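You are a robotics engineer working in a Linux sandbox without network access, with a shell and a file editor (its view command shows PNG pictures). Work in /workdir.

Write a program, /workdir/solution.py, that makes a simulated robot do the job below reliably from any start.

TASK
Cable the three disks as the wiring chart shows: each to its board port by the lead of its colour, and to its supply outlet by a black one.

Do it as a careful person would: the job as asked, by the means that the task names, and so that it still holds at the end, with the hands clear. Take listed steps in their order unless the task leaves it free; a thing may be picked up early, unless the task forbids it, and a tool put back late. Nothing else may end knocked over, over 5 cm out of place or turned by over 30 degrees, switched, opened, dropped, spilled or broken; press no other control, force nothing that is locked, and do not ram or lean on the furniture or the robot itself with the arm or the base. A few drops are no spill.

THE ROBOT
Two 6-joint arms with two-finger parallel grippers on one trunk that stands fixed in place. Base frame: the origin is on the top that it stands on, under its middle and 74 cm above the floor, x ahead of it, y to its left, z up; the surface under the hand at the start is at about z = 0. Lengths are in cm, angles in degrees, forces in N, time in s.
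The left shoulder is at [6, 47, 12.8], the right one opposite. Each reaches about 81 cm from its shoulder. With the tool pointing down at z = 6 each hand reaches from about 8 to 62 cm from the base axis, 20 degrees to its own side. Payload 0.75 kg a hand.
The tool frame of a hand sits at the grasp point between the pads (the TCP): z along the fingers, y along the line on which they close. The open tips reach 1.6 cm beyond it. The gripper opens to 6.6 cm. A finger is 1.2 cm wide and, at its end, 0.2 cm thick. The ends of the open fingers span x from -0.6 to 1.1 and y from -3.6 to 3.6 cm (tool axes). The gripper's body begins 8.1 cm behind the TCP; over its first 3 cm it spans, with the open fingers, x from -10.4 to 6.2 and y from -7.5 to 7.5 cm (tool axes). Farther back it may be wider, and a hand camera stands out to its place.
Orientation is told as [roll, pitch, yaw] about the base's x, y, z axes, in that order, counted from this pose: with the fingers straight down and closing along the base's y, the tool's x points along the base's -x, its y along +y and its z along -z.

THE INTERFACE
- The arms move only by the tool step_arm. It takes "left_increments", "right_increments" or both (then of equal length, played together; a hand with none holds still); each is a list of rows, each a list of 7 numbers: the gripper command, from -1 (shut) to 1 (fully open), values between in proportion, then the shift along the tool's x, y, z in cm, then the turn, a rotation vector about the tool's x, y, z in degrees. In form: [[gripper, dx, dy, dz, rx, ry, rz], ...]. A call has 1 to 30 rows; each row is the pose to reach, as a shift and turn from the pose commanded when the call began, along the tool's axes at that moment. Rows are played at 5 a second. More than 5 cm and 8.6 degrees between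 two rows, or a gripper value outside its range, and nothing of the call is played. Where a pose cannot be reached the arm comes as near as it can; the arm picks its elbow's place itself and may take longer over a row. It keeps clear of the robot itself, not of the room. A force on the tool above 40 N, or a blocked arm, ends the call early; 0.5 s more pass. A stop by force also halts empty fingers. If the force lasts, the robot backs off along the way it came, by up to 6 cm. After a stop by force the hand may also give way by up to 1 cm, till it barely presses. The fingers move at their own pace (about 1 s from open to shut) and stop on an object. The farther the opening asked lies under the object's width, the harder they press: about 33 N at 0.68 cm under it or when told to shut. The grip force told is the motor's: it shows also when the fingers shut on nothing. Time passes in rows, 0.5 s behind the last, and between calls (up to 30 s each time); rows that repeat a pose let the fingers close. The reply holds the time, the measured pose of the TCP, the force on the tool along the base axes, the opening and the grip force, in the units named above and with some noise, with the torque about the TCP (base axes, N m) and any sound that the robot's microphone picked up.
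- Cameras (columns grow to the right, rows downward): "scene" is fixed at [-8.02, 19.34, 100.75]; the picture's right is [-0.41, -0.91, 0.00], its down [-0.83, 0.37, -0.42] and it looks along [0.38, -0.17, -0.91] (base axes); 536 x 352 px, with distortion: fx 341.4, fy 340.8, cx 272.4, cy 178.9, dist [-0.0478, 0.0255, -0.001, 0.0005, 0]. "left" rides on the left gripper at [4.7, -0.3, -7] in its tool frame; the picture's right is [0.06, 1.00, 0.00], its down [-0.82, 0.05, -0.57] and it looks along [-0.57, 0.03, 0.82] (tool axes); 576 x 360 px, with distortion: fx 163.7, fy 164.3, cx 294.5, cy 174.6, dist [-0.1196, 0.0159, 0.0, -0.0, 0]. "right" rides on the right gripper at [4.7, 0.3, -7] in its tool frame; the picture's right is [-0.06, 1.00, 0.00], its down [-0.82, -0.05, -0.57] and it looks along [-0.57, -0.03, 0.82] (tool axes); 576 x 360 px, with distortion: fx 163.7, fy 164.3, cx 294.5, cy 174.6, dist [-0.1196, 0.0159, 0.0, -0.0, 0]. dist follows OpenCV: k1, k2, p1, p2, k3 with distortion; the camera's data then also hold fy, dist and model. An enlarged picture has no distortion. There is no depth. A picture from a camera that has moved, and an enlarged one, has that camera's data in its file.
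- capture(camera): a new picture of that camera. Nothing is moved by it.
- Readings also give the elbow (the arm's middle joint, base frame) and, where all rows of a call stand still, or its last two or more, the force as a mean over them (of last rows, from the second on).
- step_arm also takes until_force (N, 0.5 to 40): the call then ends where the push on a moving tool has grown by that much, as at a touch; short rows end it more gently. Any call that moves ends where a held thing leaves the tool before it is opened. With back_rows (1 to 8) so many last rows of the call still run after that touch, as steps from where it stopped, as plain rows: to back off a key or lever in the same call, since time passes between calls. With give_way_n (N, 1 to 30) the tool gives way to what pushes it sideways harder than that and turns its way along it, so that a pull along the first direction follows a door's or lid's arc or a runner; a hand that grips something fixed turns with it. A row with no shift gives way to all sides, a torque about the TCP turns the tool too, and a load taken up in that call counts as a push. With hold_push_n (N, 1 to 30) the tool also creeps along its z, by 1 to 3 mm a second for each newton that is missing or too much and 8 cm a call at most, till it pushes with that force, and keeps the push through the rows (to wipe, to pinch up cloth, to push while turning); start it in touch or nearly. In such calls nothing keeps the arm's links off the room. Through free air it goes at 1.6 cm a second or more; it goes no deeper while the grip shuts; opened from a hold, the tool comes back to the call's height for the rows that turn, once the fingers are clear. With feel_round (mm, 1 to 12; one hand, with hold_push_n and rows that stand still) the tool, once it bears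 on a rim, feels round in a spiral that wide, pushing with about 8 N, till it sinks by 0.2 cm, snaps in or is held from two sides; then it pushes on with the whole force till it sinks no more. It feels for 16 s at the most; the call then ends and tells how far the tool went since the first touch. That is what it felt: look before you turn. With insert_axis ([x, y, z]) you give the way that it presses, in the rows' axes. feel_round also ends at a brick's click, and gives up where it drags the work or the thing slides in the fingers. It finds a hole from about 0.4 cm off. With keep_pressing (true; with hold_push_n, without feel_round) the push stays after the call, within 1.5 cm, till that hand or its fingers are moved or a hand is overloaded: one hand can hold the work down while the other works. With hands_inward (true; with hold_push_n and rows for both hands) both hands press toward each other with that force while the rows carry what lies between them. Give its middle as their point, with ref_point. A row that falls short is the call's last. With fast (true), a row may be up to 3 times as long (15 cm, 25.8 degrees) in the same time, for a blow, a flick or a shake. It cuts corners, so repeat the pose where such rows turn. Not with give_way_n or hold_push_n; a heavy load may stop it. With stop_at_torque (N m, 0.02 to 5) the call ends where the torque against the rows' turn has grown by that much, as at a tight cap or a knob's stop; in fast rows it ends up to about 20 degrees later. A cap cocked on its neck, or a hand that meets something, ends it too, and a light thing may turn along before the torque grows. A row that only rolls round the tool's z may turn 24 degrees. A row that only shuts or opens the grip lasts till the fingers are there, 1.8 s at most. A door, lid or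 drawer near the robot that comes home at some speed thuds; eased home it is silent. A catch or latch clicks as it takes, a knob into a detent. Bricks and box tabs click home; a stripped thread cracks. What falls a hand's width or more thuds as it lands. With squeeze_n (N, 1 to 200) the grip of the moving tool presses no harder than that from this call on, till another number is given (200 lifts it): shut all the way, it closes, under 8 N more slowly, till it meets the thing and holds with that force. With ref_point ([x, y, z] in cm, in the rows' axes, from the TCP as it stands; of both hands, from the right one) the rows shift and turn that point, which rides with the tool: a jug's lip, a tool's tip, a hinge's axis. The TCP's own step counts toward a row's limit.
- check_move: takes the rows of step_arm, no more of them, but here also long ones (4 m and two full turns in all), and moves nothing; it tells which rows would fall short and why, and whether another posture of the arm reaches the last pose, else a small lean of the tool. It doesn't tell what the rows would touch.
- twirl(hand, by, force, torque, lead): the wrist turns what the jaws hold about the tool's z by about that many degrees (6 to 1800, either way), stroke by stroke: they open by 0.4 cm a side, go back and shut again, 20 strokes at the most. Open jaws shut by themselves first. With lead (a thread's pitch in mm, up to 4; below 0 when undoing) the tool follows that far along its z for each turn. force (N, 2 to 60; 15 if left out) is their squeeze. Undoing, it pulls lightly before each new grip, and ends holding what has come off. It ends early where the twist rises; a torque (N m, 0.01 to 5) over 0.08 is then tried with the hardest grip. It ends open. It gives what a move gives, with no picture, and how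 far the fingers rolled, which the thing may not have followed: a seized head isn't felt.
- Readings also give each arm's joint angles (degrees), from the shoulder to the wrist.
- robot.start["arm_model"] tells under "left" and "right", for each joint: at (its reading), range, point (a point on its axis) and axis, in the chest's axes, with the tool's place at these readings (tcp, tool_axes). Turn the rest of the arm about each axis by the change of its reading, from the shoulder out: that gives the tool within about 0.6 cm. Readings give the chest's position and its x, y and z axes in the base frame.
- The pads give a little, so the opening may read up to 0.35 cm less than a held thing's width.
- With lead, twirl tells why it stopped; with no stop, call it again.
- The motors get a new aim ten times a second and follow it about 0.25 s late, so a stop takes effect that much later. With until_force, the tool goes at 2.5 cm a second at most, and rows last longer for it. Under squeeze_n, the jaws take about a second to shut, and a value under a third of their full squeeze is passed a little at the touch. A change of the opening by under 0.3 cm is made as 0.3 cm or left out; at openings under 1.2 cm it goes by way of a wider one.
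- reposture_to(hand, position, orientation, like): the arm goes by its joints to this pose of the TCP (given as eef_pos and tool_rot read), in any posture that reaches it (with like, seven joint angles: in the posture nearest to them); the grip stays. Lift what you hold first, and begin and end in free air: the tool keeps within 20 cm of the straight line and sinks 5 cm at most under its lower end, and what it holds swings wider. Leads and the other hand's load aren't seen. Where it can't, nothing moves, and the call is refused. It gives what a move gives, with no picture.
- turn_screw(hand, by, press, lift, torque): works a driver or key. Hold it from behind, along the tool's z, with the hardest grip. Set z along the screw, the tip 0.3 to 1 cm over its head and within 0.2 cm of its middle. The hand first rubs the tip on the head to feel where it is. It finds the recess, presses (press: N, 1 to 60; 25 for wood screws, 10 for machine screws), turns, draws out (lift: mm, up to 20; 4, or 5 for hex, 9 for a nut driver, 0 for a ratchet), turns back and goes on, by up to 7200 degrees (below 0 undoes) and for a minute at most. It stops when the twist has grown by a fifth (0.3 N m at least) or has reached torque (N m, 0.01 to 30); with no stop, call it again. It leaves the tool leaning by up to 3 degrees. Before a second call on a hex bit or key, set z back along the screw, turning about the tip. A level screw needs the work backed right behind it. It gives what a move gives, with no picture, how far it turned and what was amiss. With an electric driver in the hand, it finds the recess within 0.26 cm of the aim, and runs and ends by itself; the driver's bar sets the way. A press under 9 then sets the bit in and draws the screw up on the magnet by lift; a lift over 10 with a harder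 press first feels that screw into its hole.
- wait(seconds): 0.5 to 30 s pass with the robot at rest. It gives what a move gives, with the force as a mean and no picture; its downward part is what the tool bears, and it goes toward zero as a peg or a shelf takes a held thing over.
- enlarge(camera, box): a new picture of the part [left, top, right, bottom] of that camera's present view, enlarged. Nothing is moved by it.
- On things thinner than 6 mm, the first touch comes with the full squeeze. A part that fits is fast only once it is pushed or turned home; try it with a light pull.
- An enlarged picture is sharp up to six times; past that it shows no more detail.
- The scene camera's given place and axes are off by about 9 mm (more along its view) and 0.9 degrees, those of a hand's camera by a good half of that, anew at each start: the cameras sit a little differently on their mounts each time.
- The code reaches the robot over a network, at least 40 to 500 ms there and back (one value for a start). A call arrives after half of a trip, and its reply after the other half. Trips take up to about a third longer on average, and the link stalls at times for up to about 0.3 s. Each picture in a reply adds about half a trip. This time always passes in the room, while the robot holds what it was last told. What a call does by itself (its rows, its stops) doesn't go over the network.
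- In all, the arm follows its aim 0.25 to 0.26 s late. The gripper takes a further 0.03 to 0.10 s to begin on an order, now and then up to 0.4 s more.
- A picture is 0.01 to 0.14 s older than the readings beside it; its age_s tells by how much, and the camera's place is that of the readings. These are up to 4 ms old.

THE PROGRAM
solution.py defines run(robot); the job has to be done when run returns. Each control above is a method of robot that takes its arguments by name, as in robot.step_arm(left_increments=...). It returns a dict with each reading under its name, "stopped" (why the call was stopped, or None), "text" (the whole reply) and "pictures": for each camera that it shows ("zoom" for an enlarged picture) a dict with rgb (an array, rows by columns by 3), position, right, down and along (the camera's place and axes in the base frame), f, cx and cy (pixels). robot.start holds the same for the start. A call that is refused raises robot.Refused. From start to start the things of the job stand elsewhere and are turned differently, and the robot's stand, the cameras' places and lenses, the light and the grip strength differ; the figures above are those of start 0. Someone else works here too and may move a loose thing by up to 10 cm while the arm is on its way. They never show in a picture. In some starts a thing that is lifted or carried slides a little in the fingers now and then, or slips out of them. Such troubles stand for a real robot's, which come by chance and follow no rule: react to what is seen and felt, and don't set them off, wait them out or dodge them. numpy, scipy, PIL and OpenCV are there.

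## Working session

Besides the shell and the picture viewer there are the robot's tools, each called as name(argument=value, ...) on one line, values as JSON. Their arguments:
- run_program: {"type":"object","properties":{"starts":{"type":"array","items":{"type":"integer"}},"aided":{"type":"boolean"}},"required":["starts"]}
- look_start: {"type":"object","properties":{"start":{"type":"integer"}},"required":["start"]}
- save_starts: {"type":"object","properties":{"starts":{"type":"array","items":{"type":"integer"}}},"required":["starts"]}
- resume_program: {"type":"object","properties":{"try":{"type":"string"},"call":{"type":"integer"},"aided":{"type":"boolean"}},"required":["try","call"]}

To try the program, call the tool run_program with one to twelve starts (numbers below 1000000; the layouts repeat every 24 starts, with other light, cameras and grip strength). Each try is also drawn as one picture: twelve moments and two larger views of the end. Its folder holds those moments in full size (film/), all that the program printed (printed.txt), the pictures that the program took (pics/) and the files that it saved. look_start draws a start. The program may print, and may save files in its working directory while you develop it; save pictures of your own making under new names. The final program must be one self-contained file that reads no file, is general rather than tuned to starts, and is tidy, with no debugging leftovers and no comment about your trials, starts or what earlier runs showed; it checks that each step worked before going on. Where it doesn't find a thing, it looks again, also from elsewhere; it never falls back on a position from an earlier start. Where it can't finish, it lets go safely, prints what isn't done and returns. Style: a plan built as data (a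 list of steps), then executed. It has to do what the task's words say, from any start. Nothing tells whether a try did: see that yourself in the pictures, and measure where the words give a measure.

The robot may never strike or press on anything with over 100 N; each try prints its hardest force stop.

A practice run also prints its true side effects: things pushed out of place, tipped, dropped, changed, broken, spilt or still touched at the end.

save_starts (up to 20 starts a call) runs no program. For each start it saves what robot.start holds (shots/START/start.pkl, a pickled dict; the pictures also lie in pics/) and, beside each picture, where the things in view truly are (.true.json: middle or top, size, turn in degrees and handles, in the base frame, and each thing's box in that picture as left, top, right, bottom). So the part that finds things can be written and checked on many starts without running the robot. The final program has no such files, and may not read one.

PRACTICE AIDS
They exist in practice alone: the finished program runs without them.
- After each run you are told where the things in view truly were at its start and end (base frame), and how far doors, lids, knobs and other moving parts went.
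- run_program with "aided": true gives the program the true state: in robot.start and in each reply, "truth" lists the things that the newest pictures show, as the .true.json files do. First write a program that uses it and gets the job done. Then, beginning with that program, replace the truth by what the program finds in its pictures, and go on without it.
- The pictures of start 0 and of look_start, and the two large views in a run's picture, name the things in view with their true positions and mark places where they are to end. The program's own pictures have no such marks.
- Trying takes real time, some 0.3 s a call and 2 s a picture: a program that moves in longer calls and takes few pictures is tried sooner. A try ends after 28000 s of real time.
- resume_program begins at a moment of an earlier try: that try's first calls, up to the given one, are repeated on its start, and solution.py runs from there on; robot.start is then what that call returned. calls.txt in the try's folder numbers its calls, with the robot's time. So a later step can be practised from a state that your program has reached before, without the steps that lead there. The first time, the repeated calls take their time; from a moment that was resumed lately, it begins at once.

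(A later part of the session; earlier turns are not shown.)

View /workdir/runs/040_start240/film.png

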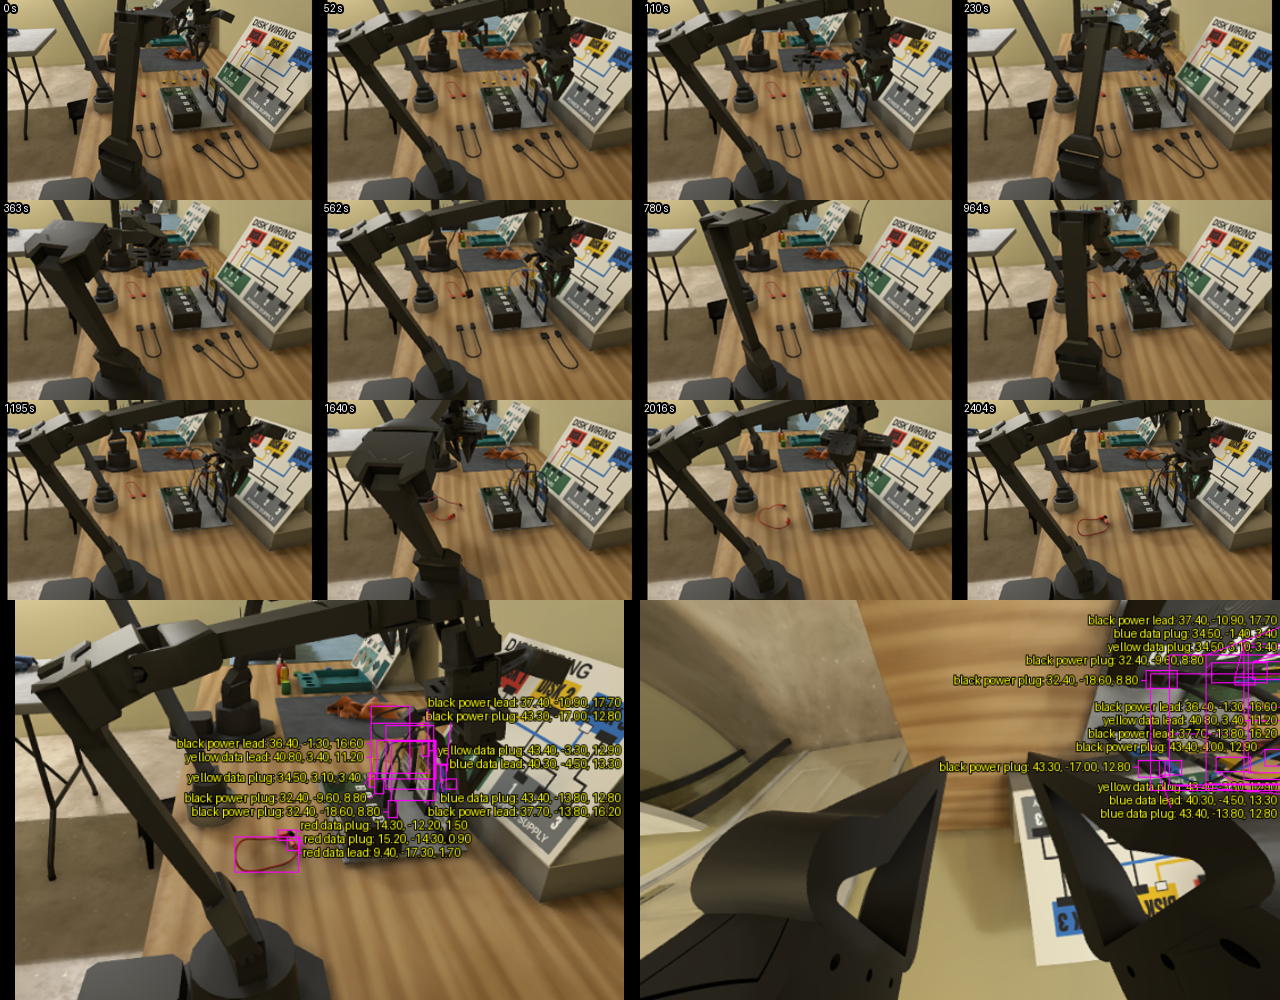

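```bash
cd /workdir && cat pv.py && cat src/30_tray.py && cat src/20_picture.py && grep -h "socket 0\|PLUG_IN" runs/040_start240/notes.txt | cut -c1-120
```

```text
from dev import *
import os
# pv.py run start:id,id start:id ...   (id = LOG count as in notes, i.e. 1-based)
ims=[]; K={'data':DATA,'wide':WIDE,'thick':THICK}; sc=float(os.environ.get("SC",0.7))
for a in sys.argv[2:]:
    n,ids=a.split(':'); o=pickle.load(open(f'runs/{sys.argv[1]}_start{n}/log.pkl','rb'))
    for i in map(int,ids.split(',')):
        e=o['log'][i-1]; e['data']['rgb']=cv2.imdecode(e['data']['png'],1); p=Picture(e['data'],e['camera'])
        items=([(K[e['kind']],inverse(p.camera)@e['place'])] if 'kind' in e else [])+([(TRAY,inverse(p.camera)@e['tray'])] if 'tray' in e else [])
        ims.append(lab(cv2.resize(overlay(p,items,1.0,0.6),None,fx=sc,fy=sc,interpolation=cv2.INTER_AREA),f"{n}:{i} {e['tag']} {e['side'][0]}"))
mont(ims,cols=int(os.environ.get("COLS",4)))
# ---------------------------------------------------------------- the tray

# Tray frame: origin on the table under the row of board ports, x toward the disks, y to the left.
PLATE = (-11.06, 11.83, -16.47, 16.47, 0.0, 0.86)
BOARD = (-10.38, 3.58, 0.72, 15.70, 1.63, 1.79)
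SUPPLY = (-10.35, -0.44, -15.67, -2.23, 0.86, 7.10)
HEAT_SINK = (-9.39, -5.8, 9.07, 13.0, 1.79, 3.24)
PORT_Y = (12.7, 8.2, 3.7)
OUTLET_Y = (-4.51, -9.01, -13.51)
DISK_Y = (10.5, 0.0, -10.5)
DISK_X, DISK_TOP = 8.89, 11.15


def level_rectangle(x0, x1, y0, y1, z):
    return [(x0, y0, z), (x0, y1, z), (x1, y1, z), (x1, y0, z)]


def tray_shape():
    shape = Shape()
    for box in (PLATE, BOARD, SUPPLY):
        shape.add_box(box)
    shape.boxes.append(HEAT_SINK)
    for y in PORT_Y:
        shape.add_label(level_rectangle(-3.51, -1.27, y - 1.12, y + 1.12, BOARD[5]))
        shape.add_box((-0.43, 0.43, y - 0.9, y + 0.9, BOARD[5], 2.65))
    for y in OUTLET_Y:
        shape.add_label(level_rectangle(-5.41, -3.37, y - 1.01, y + 1.01, SUPPLY[5]))
        shape.boxes.append((-2.63, -1.47, y - 0.9, y + 0.9, SUPPLY[5], 7.96))
    for y in DISK_Y:
        shape.add_label([(8.41, y + side * 3.02, z) for side, z in ((-1, 3.14), (1, 3.14), (1, 10.71), (-1, 10.71))])
        shape.add_box((8.42, 9.36, y - 3.5, y + 3.5, 2.72, DISK_TOP))
        shape.add_box((8.13, 9.65, y - 3.8, y + 3.8, PLATE[5], 2.72))
        shape.add_box((8.46, 9.32, y + 0.9, y + 2.7, DISK_TOP, 11.99))
        shape.boxes.append((8.46, 9.32, y - 2.75, y - 0.05, DISK_TOP, 11.99))
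    return shape


TRAY, TRAY_REACHES = tray_shape(), (9, 7, 5, 4, 3, 2, 2)


def tray_features(picture):
    """Brightness and greenness, each of about unit contrast."""
    red, green, blue = np.moveaxis(picture.soft, 2, 0)
    return np.dstack([picture.soft.mean(2) / 6, (green - np.maximum(red, blue * 0.95)) / 2.0])


def top_template(box, labels, green, step):
    """How the top of the board or the supply looks from above, and the labels' places in it."""
    middle = np.array([box[0] + box[1], box[2] + box[3]]) / 2
    x, y = (middle[k] + np.arange(-n, n + 1) * step for k, n in enumerate(
        (round((box[1] - box[0] + 1.6) / 2 / step), round((box[3] - box[2] + 1.6) / 2 / step))))
    x, y = np.meshgrid(x, y)
    inside = (x > box[0]) & (x < box[1]) & (y > box[2]) & (y < box[3])
    template = np.dstack([np.where(inside, 0.0, 0.5), np.where(inside, green, 0.0)])
    for lx, ly in labels:
        template[(np.abs(x - lx) < 1.05) & (np.abs(y - ly) < 1.05)] = (1.2, 0.0)
    return template.astype(np.float32), middle


def refit_tray(picture, tray, shift, angle):
    """The pose of a tray that is within about this shift and angle of a pose, and the fit's share."""
    slide, _ = best_slide(TRAY, picture, inverse(picture.camera) @ tray, 32)
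    turn = picture.camera @ pose(rotation=rot(np.array([-slide[1], slide[0], 0]) / picture.f)) @ inverse(picture.camera)
    centre = picture.on_level(picture.size / 2, 5)
    return fit_shape(TRAY, [(picture, picture.camera)], shifted(tray, apply(turn, centre) - centre),
                     np.array([shift] * 3 + [angle] * 3), TRAY_REACHES)


def find_tray(picture, middle):
    """The tray's pose from a picture that shows the board and the supply, and the fit's share."""
    step, size = 0.33, (130, 200)
    parts = [(BOARD, [(-2.4, y) for y in PORT_Y], 1.0), (SUPPLY, [(-4.4, y) for y in OUTLET_Y], 0.0)]
    templates = [top_template(*part, step) for part in parts]
    features, best = tray_features(picture), (-1.0,)
    for yaw in np.arange(-36, 37, 4) * DEG:
        maps = []
        for (box, _, _), (template, offset) in zip(parts, templates):
            plane = pose((*middle, box[5]), rot_z(yaw)) @ pose((*offset, 0))
            flat, _ = picture.flat(features, plane, np.add(size, template.shape[1::-1]) - 1, step)
            flat += np.random.default_rng(0).normal(0, 0.03, flat.shape).astype(np.float32)
            maps.append(cv2.matchTemplate(flat, template, cv2.TM_CCOEFF_NORMED))
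        total = maps[0] + cv2.dilate(maps[1], np.ones((11, 11), np.uint8))
        row, column = np.unravel_index(total.argmax(), total.shape)
        if total[row, column] > best[0]:
            near = np.full_like(total, -1)
            window = np.s_[max(row - 5, 0):row + 6, max(column - 5, 0):column + 6]
            near[window] = maps[1][window]
            cells = [(column, row), np.unravel_index(near.argmax(), near.shape)[::-1]]
            best = (total[row, column], [pose((*middle, 0), rot_z(yaw)) @ pose(
                (*((np.array(cell) - (np.array(size) - 1) / 2) * step), 0)) for cell in cells])
    points = [[(*label, box[5]) for label in labels] for box, labels, _ in parts]
    seen = picture.project(np.concatenate([apply(T, p) for T, p in zip(best[1], points)]))
    points, guess = np.concatenate(points), best[1][0]
    spread = np.array([2, 2, 1.5, 3 * DEG, 3 * DEG, 4 * DEG])
    d = least_squares(lambda d: np.r_[(picture.project(apply(guess @ motion(d), points)) - seen).ravel() / 2,
                                      d / spread], np.zeros(6)).x
    return fit_shape(TRAY, [(picture, picture.camera)], guess @ motion(d), spread, (7, 6, 5, 4, 3, 2, 2))


# ---------------------------------------------------------------- pictures and edge models

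class Picture:
    """An undistorted picture. camera is the pose of the axes right, down and along."""

    def __init__(self, data, camera):
        self.rgb, self.camera = data["rgb"], camera
        self.f, self.centre = data["f"], np.array([data["cx"], data["cy"]])
        self.size = np.array(self.rgb.shape[1::-1])
        self.root = np.sqrt(self.rgb.astype(np.float32))
        self.soft = cv2.GaussianBlur(self.root, (0, 0), 0.8)
        self.covered = np.zeros(self.rgb.shape[:2], np.uint8)

    def pixels(self, local):
        """Where points given in the camera's axes show."""
        return local[..., :2] / np.maximum(local[..., 2:], 1e-3) * self.f + self.centre

    def project(self, points):
        return self.pixels(apply(inverse(self.camera), points))

    def rays(self, pixels):
        xy = (np.asarray(pixels, float) - self.centre) / self.f
        return np.concatenate([xy, np.ones_like(xy[..., :1])], -1) @ self.camera[:3, :3].T

    def on_level(self, pixels, z):
        rays, eye = self.rays(pixels), self.camera[:3, 3]
        return eye + rays * (z - eye[2]) / np.minimum(rays[..., 2:], -1e-6)

    def shows(self, pixels, border=3):
        inside = ((pixels > border) & (pixels < self.size - 1 - border)).all(-1)
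        u, v = np.moveaxis(np.clip(pixels, 0, self.size - 1).astype(int), -1, 0)
        return inside & (self.covered[v, u] == 0)

    def cover(self, points):
        """Mark what lies within the outline of these points as hidden."""
        cv2.fillConvexPoly(self.covered, cv2.convexHull(self.project(points).round().astype(np.int32)), 1)

    def flat(self, image, plane, size, step):
        """The image as it lies on the xy plane of a pose, with that pose's origin in the middle."""
        x, y = ((np.arange(n) - (n - 1) / 2) * step for n in size)
        grid = np.stack(np.broadcast_arrays(x[None], y[:, None], 0.0), -1)
        pixels = self.project(apply(plane, grid))
        return sample(image, pixels), self.shows(pixels, 0)


def sample(image, pixels):
    u = np.clip(pixels, -1, 2000).astype(np.float32)
    return cv2.remap(image, u[..., 0], u[..., 1], cv2.INTER_LINEAR,
                     borderMode=cv2.BORDER_REPLICATE)


def box_edges(box):
    x, y, z = box[:2], box[2:4], box[4:]
    return ([((x[0], b, c), (x[1], b, c)) for b in y for c in z]
            + [((a, y[0], c), (a, y[1], c)) for a in x for c in z]
            + [((a, b, z[0]), (a, b, z[1])) for a in x for b in y])


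def outline(corners):
    return list(zip(corners, corners[1:] + corners[:1]))


def hidden_by(boxes, eye, points, shrink=0.035):
    """Which points lie behind one of the boxes (x0, x1, y0, y1, z0, z1), seen from eye."""
    boxes = np.asarray(boxes, float).reshape(-1, 6)
    d = (points - eye)[:, None]
    d = np.where(np.abs(d) < 1e-9, 1e-9, d)
    t0, t1 = (boxes[:, 0::2] + shrink - eye) / d, (boxes[:, 1::2] - shrink - eye) / d
    enter, leave = np.minimum(t0, t1).max(2), np.maximum(t0, t1).min(2)
    return ((enter < leave) & (enter < 1) & (leave > 0)).any(1)


class Shape:
    """Straight edges and the boxes that hide them. An edge may name a point on its brighter side."""

    def __init__(self):
        self.edges, self.bright, self.boxes = [], [], []

    def add(self, edges, bright=None):
        self.edges += edges
        self.bright += [(math.nan,) * 3 if bright is None else bright] * len(edges)

    def add_label(self, corners):
        self.add(outline(corners), tuple(np.mean(corners, 0)))

    def add_box(self, box):
        self.boxes.append(box)
        self.add(box_edges(box))

    def marks(self, picture, place, spacing=7):
        """Points along the edges that show with the shape at place (camera's axes): each one's
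        position in the shape, pixel, normal, whether that points to the brighter side, and edge."""
        edges = np.array(self.edges, float)
        ends = apply(place, edges)
        lengths = np.linalg.norm(ends[:, 1] - ends[:, 0], axis=1)
        depth = np.maximum(ends[..., 2].mean(1), 3.0)
        counts = np.clip(lengths * picture.f / depth / spacing, 2, 40).astype(int)
        index = np.repeat(np.arange(len(edges)), counts)
        t = np.concatenate([(np.arange(n) + 1) / (n + 1) for n in counts])[:, None]
        along = (edges[:, 1] - edges[:, 0])[index]
        points = edges[index, 0] + t * along
        local = apply(place, points)
        pixels = picture.pixels(local)
        tangent = picture.pixels(apply(place, points + 0.001 * along)) - pixels
        stretch = np.linalg.norm(tangent, axis=1) + 1e-12
        normals = tangent[:, ::-1] * (-1, 1) / stretch[:, None]
        keep = (local[:, 2] > 1.5) & picture.shows(pixels) & (stretch * 1000 > counts[index])
        keep[keep] = ~hidden_by(self.boxes, inverse(place)[:3, 3], points[keep])
        bright = np.array(self.bright, float)[index]
        known = ~np.isnan(bright[:, 0])
        inward = picture.pixels(apply(place, points + 0.01 * np.nan_to_num(bright - points))) - pixels
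        normals[(inward * normals).sum(1) < 0] *= -1
        return points[keep], pixels[keep], normals[keep], known[keep], index[keep]


def steps_across(picture, pixels, normals, known, reach):
    """The strength of the picture's step at offsets along each normal."""
    offsets = np.arange(-reach - 1, reach + 1.01, 0.5)
    line = pixels[:, None] + offsets[:, None] * normals[:, None]
    along = (normals[:, ::-1] * (-1, 1))[:, None]
    profile = sum(sample(picture.soft, line + k * along) for k in (-2, 0, 2)) / 3
    slope = profile[:, 2:] - profile[:, :-2]
    strength = np.where(known[:, None], slope.sum(2) / 1.73, np.linalg.norm(slope, axis=2))
    return offsets[1:-1], strength


def nearest_steps(offsets, strength, reach):
    """Offset and strength of the best step in each row, preferring near ones."""
    inner = strength[:, 1:-1]
    peaks = np.where((inner >= strength[:, 2:]) & (inner > strength[:, :-2]), inner, 0)
    best = (peaks * np.exp(-0.85 * (offsets[1:-1] / reach) ** 2)).argmax(1)
    rows = np.arange(len(best))
    a, b, c = (strength[rows, best + k] for k in range(3))
    fine = np.clip(0.25 * (a - c) / np.minimum(a - 2 * b + c, -1e-6), -0.5, 0.5)
    return offsets[best + 1] + fine, peaks[rows, best]


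def fit_shape(shape, views, guess, spread, reaches, weak=0.3):
    """Fit a shape's pose to its edges in views, a list of (picture, pose of its camera).

    spread holds the expected errors of the guess along and about the shape's axes. Returns the
    pose and the share of edge points that lie on a step."""
    T, share = guess, 0.0
    stiffness = np.diag(1 / np.square(spread))
    for reach in reaches:
        found = []
        for picture, camera in views:
            points, pixels, normals, known, _ = shape.marks(picture, inverse(camera) @ T)
            if len(points):
                offset, strength = nearest_steps(*steps_across(picture, pixels, normals, known, reach), reach)
                weight = np.clip(strength - weak, 0, 1) * np.where(known, 1.0, 0.5)
                found.append((picture, inverse(camera), points, pixels + offset[:, None] * normals, normals, weight))
        if not found:
            return guess, 0.0
        scale = max(0.3 * reach, 0.7)
        for _ in range(4):
            H, g, hits = stiffness.copy(), stiffness @ difference(T, guess), []
            for picture, view, points, seen, normals, weight in found:
                place = view @ T
                local = apply(place, points)
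                error = ((seen - picture.pixels(local)) * normals).sum(1)
                slope = np.c_[normals, -(normals * local[:, :2]).sum(1) / local[:, 2]]
                slope = slope * (picture.f / local[:, 2:]) @ place[:3, :3]
                J = np.c_[slope, np.cross(points, slope)]
                w = weight / (1 + (error / scale) ** 2) / (2.5 * scale) ** 2
                H += J.T @ (J * w[:, None])
                g += J.T @ (w * error)
                hits.append((np.abs(error) < 1.0) & (weight > 0))
            T = T @ motion(np.linalg.solve(H, g))
        share = float(np.concatenate(hits).mean())
    return T, share


def best_slide(shape, picture, place, reach):
    """The slide of the shape's image, in pixels, that lays its edges best on the picture's."""
    _, pixels, normals, known, _ = shape.marks(picture, place, 10)
    if not len(pixels):
        return np.zeros(2), 0.0
    step = max(1, round(reach / 16))
    grey = cv2.GaussianBlur(picture.root.mean(2), (0, 0), 0.5 + 0.6 * step)
    slopes = np.dstack([cv2.Sobel(grey, cv2.CV_32F, *order) for order in ((1, 0), (0, 1))]) * step / 4
    k = np.arange(-reach, reach + 1, step, dtype=float)
    slides = np.stack(np.meshgrid(k, k), -1).reshape(-1, 2)
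    across = np.einsum("psk,pk->ps", sample(slopes, pixels[:, None] + slides), normals)
    score = np.where(known[:, None], np.clip(across, -2, 2), np.minimum(np.abs(across), 1)).mean(0)
    return slides[score.argmax()], float(score.max())


181/80/31 PLUG_IN right the data socket of disk 2 31 t=181 real=167 cpu=8
212/91/33 socket 0.9 [-0.03 -0.06 -0.08  0.09  0.06 -0.1 ]
238/103/33 PLUG_IN left board port 2 33 t=238 real=244 cpu=9
249/108/35 socket 0.62 [-0.12  0.38 -0.1   0.08  0.15 -0.11]
370/161/44 PLUG_IN right the data socket of disk 3 44 t=370 real=409 cpu=13
402/172/46 socket 0.86 [ 0.01 -0.23 -0.02  0.26  0.15  0.06]
427/182/46 PLUG_IN left board port 3 46 t=427 real=482 cpu=14
438/187/48 socket 0.62 [-0.07  0.18 -0.06  0.33  0.23  0.26]
590/253/63 PLUG_IN right the power socket of disk 3 63 t=590 real=673 cpu=21
606/261/65 socket 0.89 [ 0.   -0.22 -0.01  0.27  0.07  0.04]
680/292/70 PLUG_IN right supply outlet 3 70 t=680 real=793 cpu=23
692/297/72 socket 0.82 [ 0.05 -0.   -0.1   0.13  0.5  -0.11]
856/367/87 PLUG_IN right the power socket of disk 2 87 t=856 real=1011 cpu=29
872/374/89 socket 0.82 [-0.01 -0.23 -0.07  0.35  0.05  0.2 ]
940/403/94 PLUG_IN right supply outlet 2 94 t=940 real=1138 cpu=33
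954/409/96 socket 0.74 [ 0.03 -0.   -0.14  0.11  0.52 -0.09]
1063/462/107 PLUG_IN left the power socket of disk 1 107 t=1063 real=1295 cpu=36
1094/473/109 socket 0.79 [-0.03  0.25 -0.08  0.08 -0.1  -0.08]
1135/491/109 PLUG_IN right supply outlet 1 109 t=1135 real=1417 cpu=38
1147/496/111 socket 0.72 [-0.01 -0.14 -0.21  0.37  0.34  0.19]
1300/557/123 PLUG_IN left the data socket of disk 1 123 t=1300 real=1598 cpu=43
1332/568/125 socket 0.51 [ 0.36  0.19 -0.28  0.02 -0.27 -0.09]
1362/585/127 socket 0.56 [ 0.34  0.23 -0.26  0.06 -0.27  0.05]
1403/607/129 socket 0.51 [ 0.36  0.21 -0.31  0.14 -0.31 -0.08]
1444/630/131 socket 0.58 [ 0.34  0.21 -0.24  0.14 -0.25  0.07]
1470/645/133 socket 0.57 [ 0.33  0.21 -0.25  0.09 -0.25  0.03]
1515/672/136 PLUG_IN left the data socket of disk 1 136 t=1515 real=2158 cpu=48
1533/686/139 PLUG_IN left the data socket of disk 1 139 t=1533 real=2203 cpu=51
```

```bash
cd /workdir && export OMP_NUM_THREADS=1 && SC=1.0 COLS=1 python3 pv.py 040 240:124,123
```

```text
(no output)
```

View /workdir/v/a.png

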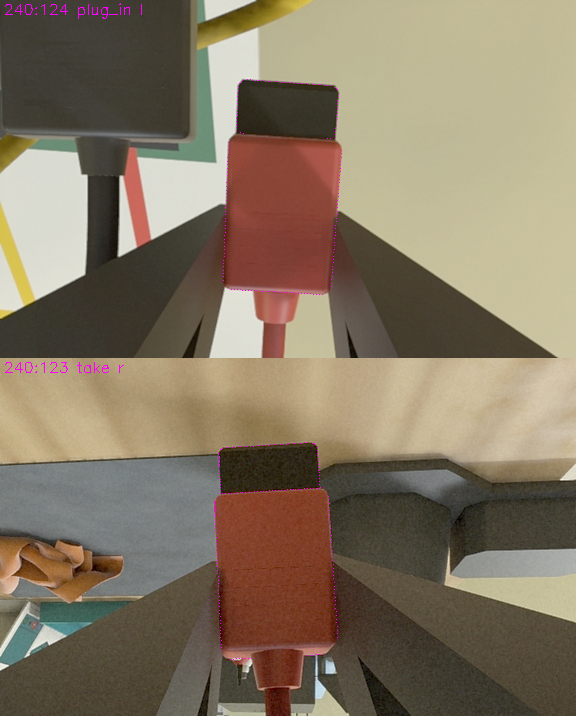

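```bash
cd /workdir && export OMP_NUM_THREADS=1 && SC=1.3 COLS=2 python3 pv.py 040 240:125,109,134,137; for d in runs/040_start* runs/037_start*; do echo $d $(grep -h " socket 0" $d/notes.txt | sed -E 's/.* socket ([0-9.]+) \[ *(-?[0-9.]+).*/\1(\2)/' | tr '\n' ' '); done
```

```text
runs/040_start240 0.9(-0.03) 0.62(-0.12) 0.86(0.01) 0.62(-0.07) 0.89(0.) 0.82(0.05) 0.82(-0.01) 0.74(0.03) 0.79(-0.03) 0.72(-0.01) 0.51(0.36) 0.56(0.34) 0.51(0.36) 0.58(0.34) 0.57(0.33)
runs/040_start241 0.92(-0.06) 0.64(-0.13) 0.95(0.) 0.73(-0.14) 0.93(0.) 0.79(-0.07) 0.85(-0.01) 0.71(-0.12) 0.73(-0.04) 0.67(-0.11) 0.92(-0.03) 0.62(-0.15)
runs/040_start242 0.95(-0.05) 0.75(-0.05) 0.95(-0.06) 0.76(-0.03) 0.94(-0.07) 0.76(-0.01) 0.9(0.01) 0.85(0.02) 0.88(0.02) 0.87(0.04) 0.89(0.07) 0.71(-0.02) 0.72(-0.01) 0.81(0.09) 0.66(0.03) 0.79(0.1) 0.66(0.03)
runs/040_start243 0.88(-0.05) 0.63(-0.08) 0.93(-0.01) 0.63(-0.07) 0.94(-0.04) 0.78(-0.01) 0.88(-0.02) 0.77(-0.01) 0.84(-0.08) 0.71(-0.03) 0.86(-0.08) 0.64(-0.07)
runs/040_start245 0.88(-0.04) 0.65(0.02) 0.93(-0.05) 0.66(0.03) 0.96(-0.05) 0.72(-0.1) 0.87(-0.04) 0.8(-0.08) 0.86(0.04) 0.69(-0.07) 0.79(0.06) 0.86(0.05) 0.6(-0.11)
runs/040_start249 0.9(-0.08) 0.68(-0.18) 0.9(0.11) 0.6(-0.03) 0.43(0.14) 0.46(-0.26) 0.45(0.12) 0.77(-0.) 0.86(-0.08) 0.72(-0.05) 0.8(-0.01) 0.42(-0.12) 0.69(-0.06) 0.86(-0.02) 0.68(-0.29)
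runs/040_start250 0.94(-0.02) 0.63(0.01) 0.97(0.) 0.64(0.06) 0.93(-0.04) 0.79(-0.05) 0.89(0.) 0.72(-0.06) 0.92(0.01) 0.73(-0.05) 0.94(-0.01) 0.64(-0.1)
runs/040_start255 0.94(-0.) 0.72(-0.1) 0.93(0.04) 0.76(-0.2) 0.92(0.05) 0.75(0.04) 0.69(-0.28) 0.74(0.04) 0.88(-0.18) 0.67(0.01) 0.9(-0.15) 0.72(-0.16)
runs/040_start256 0.9(-0.01) 0.68(-0.01) 0.95(-0.01) 0.67(0.) 0.9(0.01) 0.76(0.01) 0.81(0.01) 0.82(0.05) 0.83(0.05) 0.74(-0.02) 0.84(0.02) 0.86(0.02) 0.77(-0.02) 0.88(-0.02) 0.66(-0.01)
runs/040_start257 0.92(-0.) 0.72(0.02) 0.9(0.01) 0.68(0.03) 0.65(0.04) 0.68(0.02) 0.9(0.01) 0.83(0.04) 0.85(0.02) 0.74(0.01) 0.93(0.04) 0.73(-0.01) 0.95(0.02) 0.67(-0.08)
runs/040_start261 0.92(-0.01) 0.66(-0.16) 0.94(-0.02) 0.7(-0.11) 0.93(-0.03) 0.82(-0.07) 0.84(-0.01) 0.72(-0.06) 0.89(-0.09) 0.66(-0.03)
runs/040_start263 0.67(-0.08) 0.64(-0.) 0.93(0.03) 0.61(-0.06) 0.91(0.13) 0.8(0.09) 0.88(-0.06) 0.91(-0.06) 0.71(0.06) 0.83(0.03) 0.68(-0.01) 0.88(0.03) 0.67(-0.03)
runs/037_start124 0.9(-0.03) 0.65(-0.01) 0.92(-0.03) 0.64(-0.02) 0.94(-0.01) 0.83(-0.03) 0.82(-0.) 0.74(-0.06) 0.82(0.05) 0.66(-0.07) 0.83(0.05) 0.64(0.)
runs/037_start126 0.93(-0.07) 0.63(-0.05) 0.93(-0.01) 0.65(-0.02) 0.9(0.01) 0.79(0.06) 0.92(-0.03) 0.74(0.01) 0.89(-0.06) 0.72(-0.) 0.89(-0.07) 0.62(-0.07)
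runs/037_start127 0.94(-0.01) 0.64(-0.07) 0.9(0.03) 0.63(-0.02) 0.91(0.01) 0.84(0.03) 0.83(-0.01) 0.74(-0.) 0.87(-0.02) 0.7(-0.03) 0.81(-0.05) 0.65(-0.13)
runs/037_start128 0.93(-0.04) 0.63(-0.19) 0.96(0.04) 0.6(-0.14) 0.94(0.06) 0.8(0.15) 0.85(-0.01) 0.79(0.1) 0.63(-0.16) 0.71(0.03) 0.88(-0.19) 0.65(-0.12)
runs/037_start131 0.92(-0.02) 0.62(-0.09) 0.94(-0.) 0.62(-0.09) 0.94(-0.) 0.81(-0.04) 0.88(-0.07) 0.82(-0.03) 0.9(-0.04) 0.73(-0.06) 0.91(-0.01) 0.61(-0.12)
runs/037_start133 0.94(-0.01) 0.62(-0.05) 0.93(-0.03) 0.61(-0.04) 0.72(-0.08) 0.77(-0.14) 0.82(-0.02) 0.73(-0.09) 0.85(0.) 0.69(-0.15) 0.9(-0.01) 0.61(-0.12)
runs/037_start135 0.93(0.01) 0.64(0.15) 0.93(0.03) 0.64(0.06) 0.92(0.06) 0.78(0.05) 0.87(0.01) 0.7(-0.13) 0.47(0.06) 0.51(-0.34) 0.48(-0.35) 0.43(0.05) 0.5(0.06) 0.52(0.06) 0.52(0.04) 0.53(0.02) 0.73(-0.1) 0.93(0.1) 0.66(0.13)
runs/037_start138 0.91(-0.12) 0.72(-0.05) 0.91(-0.02) 0.71(-0.) 0.93(-0.04) 0.82(-0.) 0.8(-0.07) 0.69(-0.01) 0.85(-0.04) 0.73(-0.1) 0.87(-0.12) 0.61(-0.16)
runs/037_start139 0.93(-0.01) 0.65(0.07) 0.95(0.02) 0.69(0.03) 0.91(0.04) 0.79(-0.01) 0.86(0.04) 0.73(-0.03) 0.86(0.03) 0.74(-0.03) 0.94(0.04) 0.68(-0.06)
runs/037_start140 0.88(-0.05) 0.65(-0.17) 0.66(-0.09) 0.6(-0.13) 0.71(-0.13) 0.75(-0.27) 0.87(-0.06) 0.86(-0.05) 0.85(-0.05) 0.81(-0.06) 0.72(-0.25) 0.8(-0.09) 0.71(-0.17) 0.75(-0.11) 0.62(-0.16)
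runs/037_start142 0.92(-0.06) 0.61(-0.07) 0.97(-0.06) 0.58(-0.06) 0.95(-0.03) 0.77(0.01) 0.9(-0.02) 0.72(-0.03) 0.77(-0.05) 0.71(-0.02) 0.88(-0.05) 0.69(0.43) 0.6(0.62)
runs/037_start143 0.9(0.) 0.67(-0.01) 0.92(0.14) 0.66(-0.02) 0.9(0.18) 0.83(0.12) 0.81(-0.06) 0.75(0.12) 0.82(0.02) 0.68(0.04) 0.04(-1.27)
```

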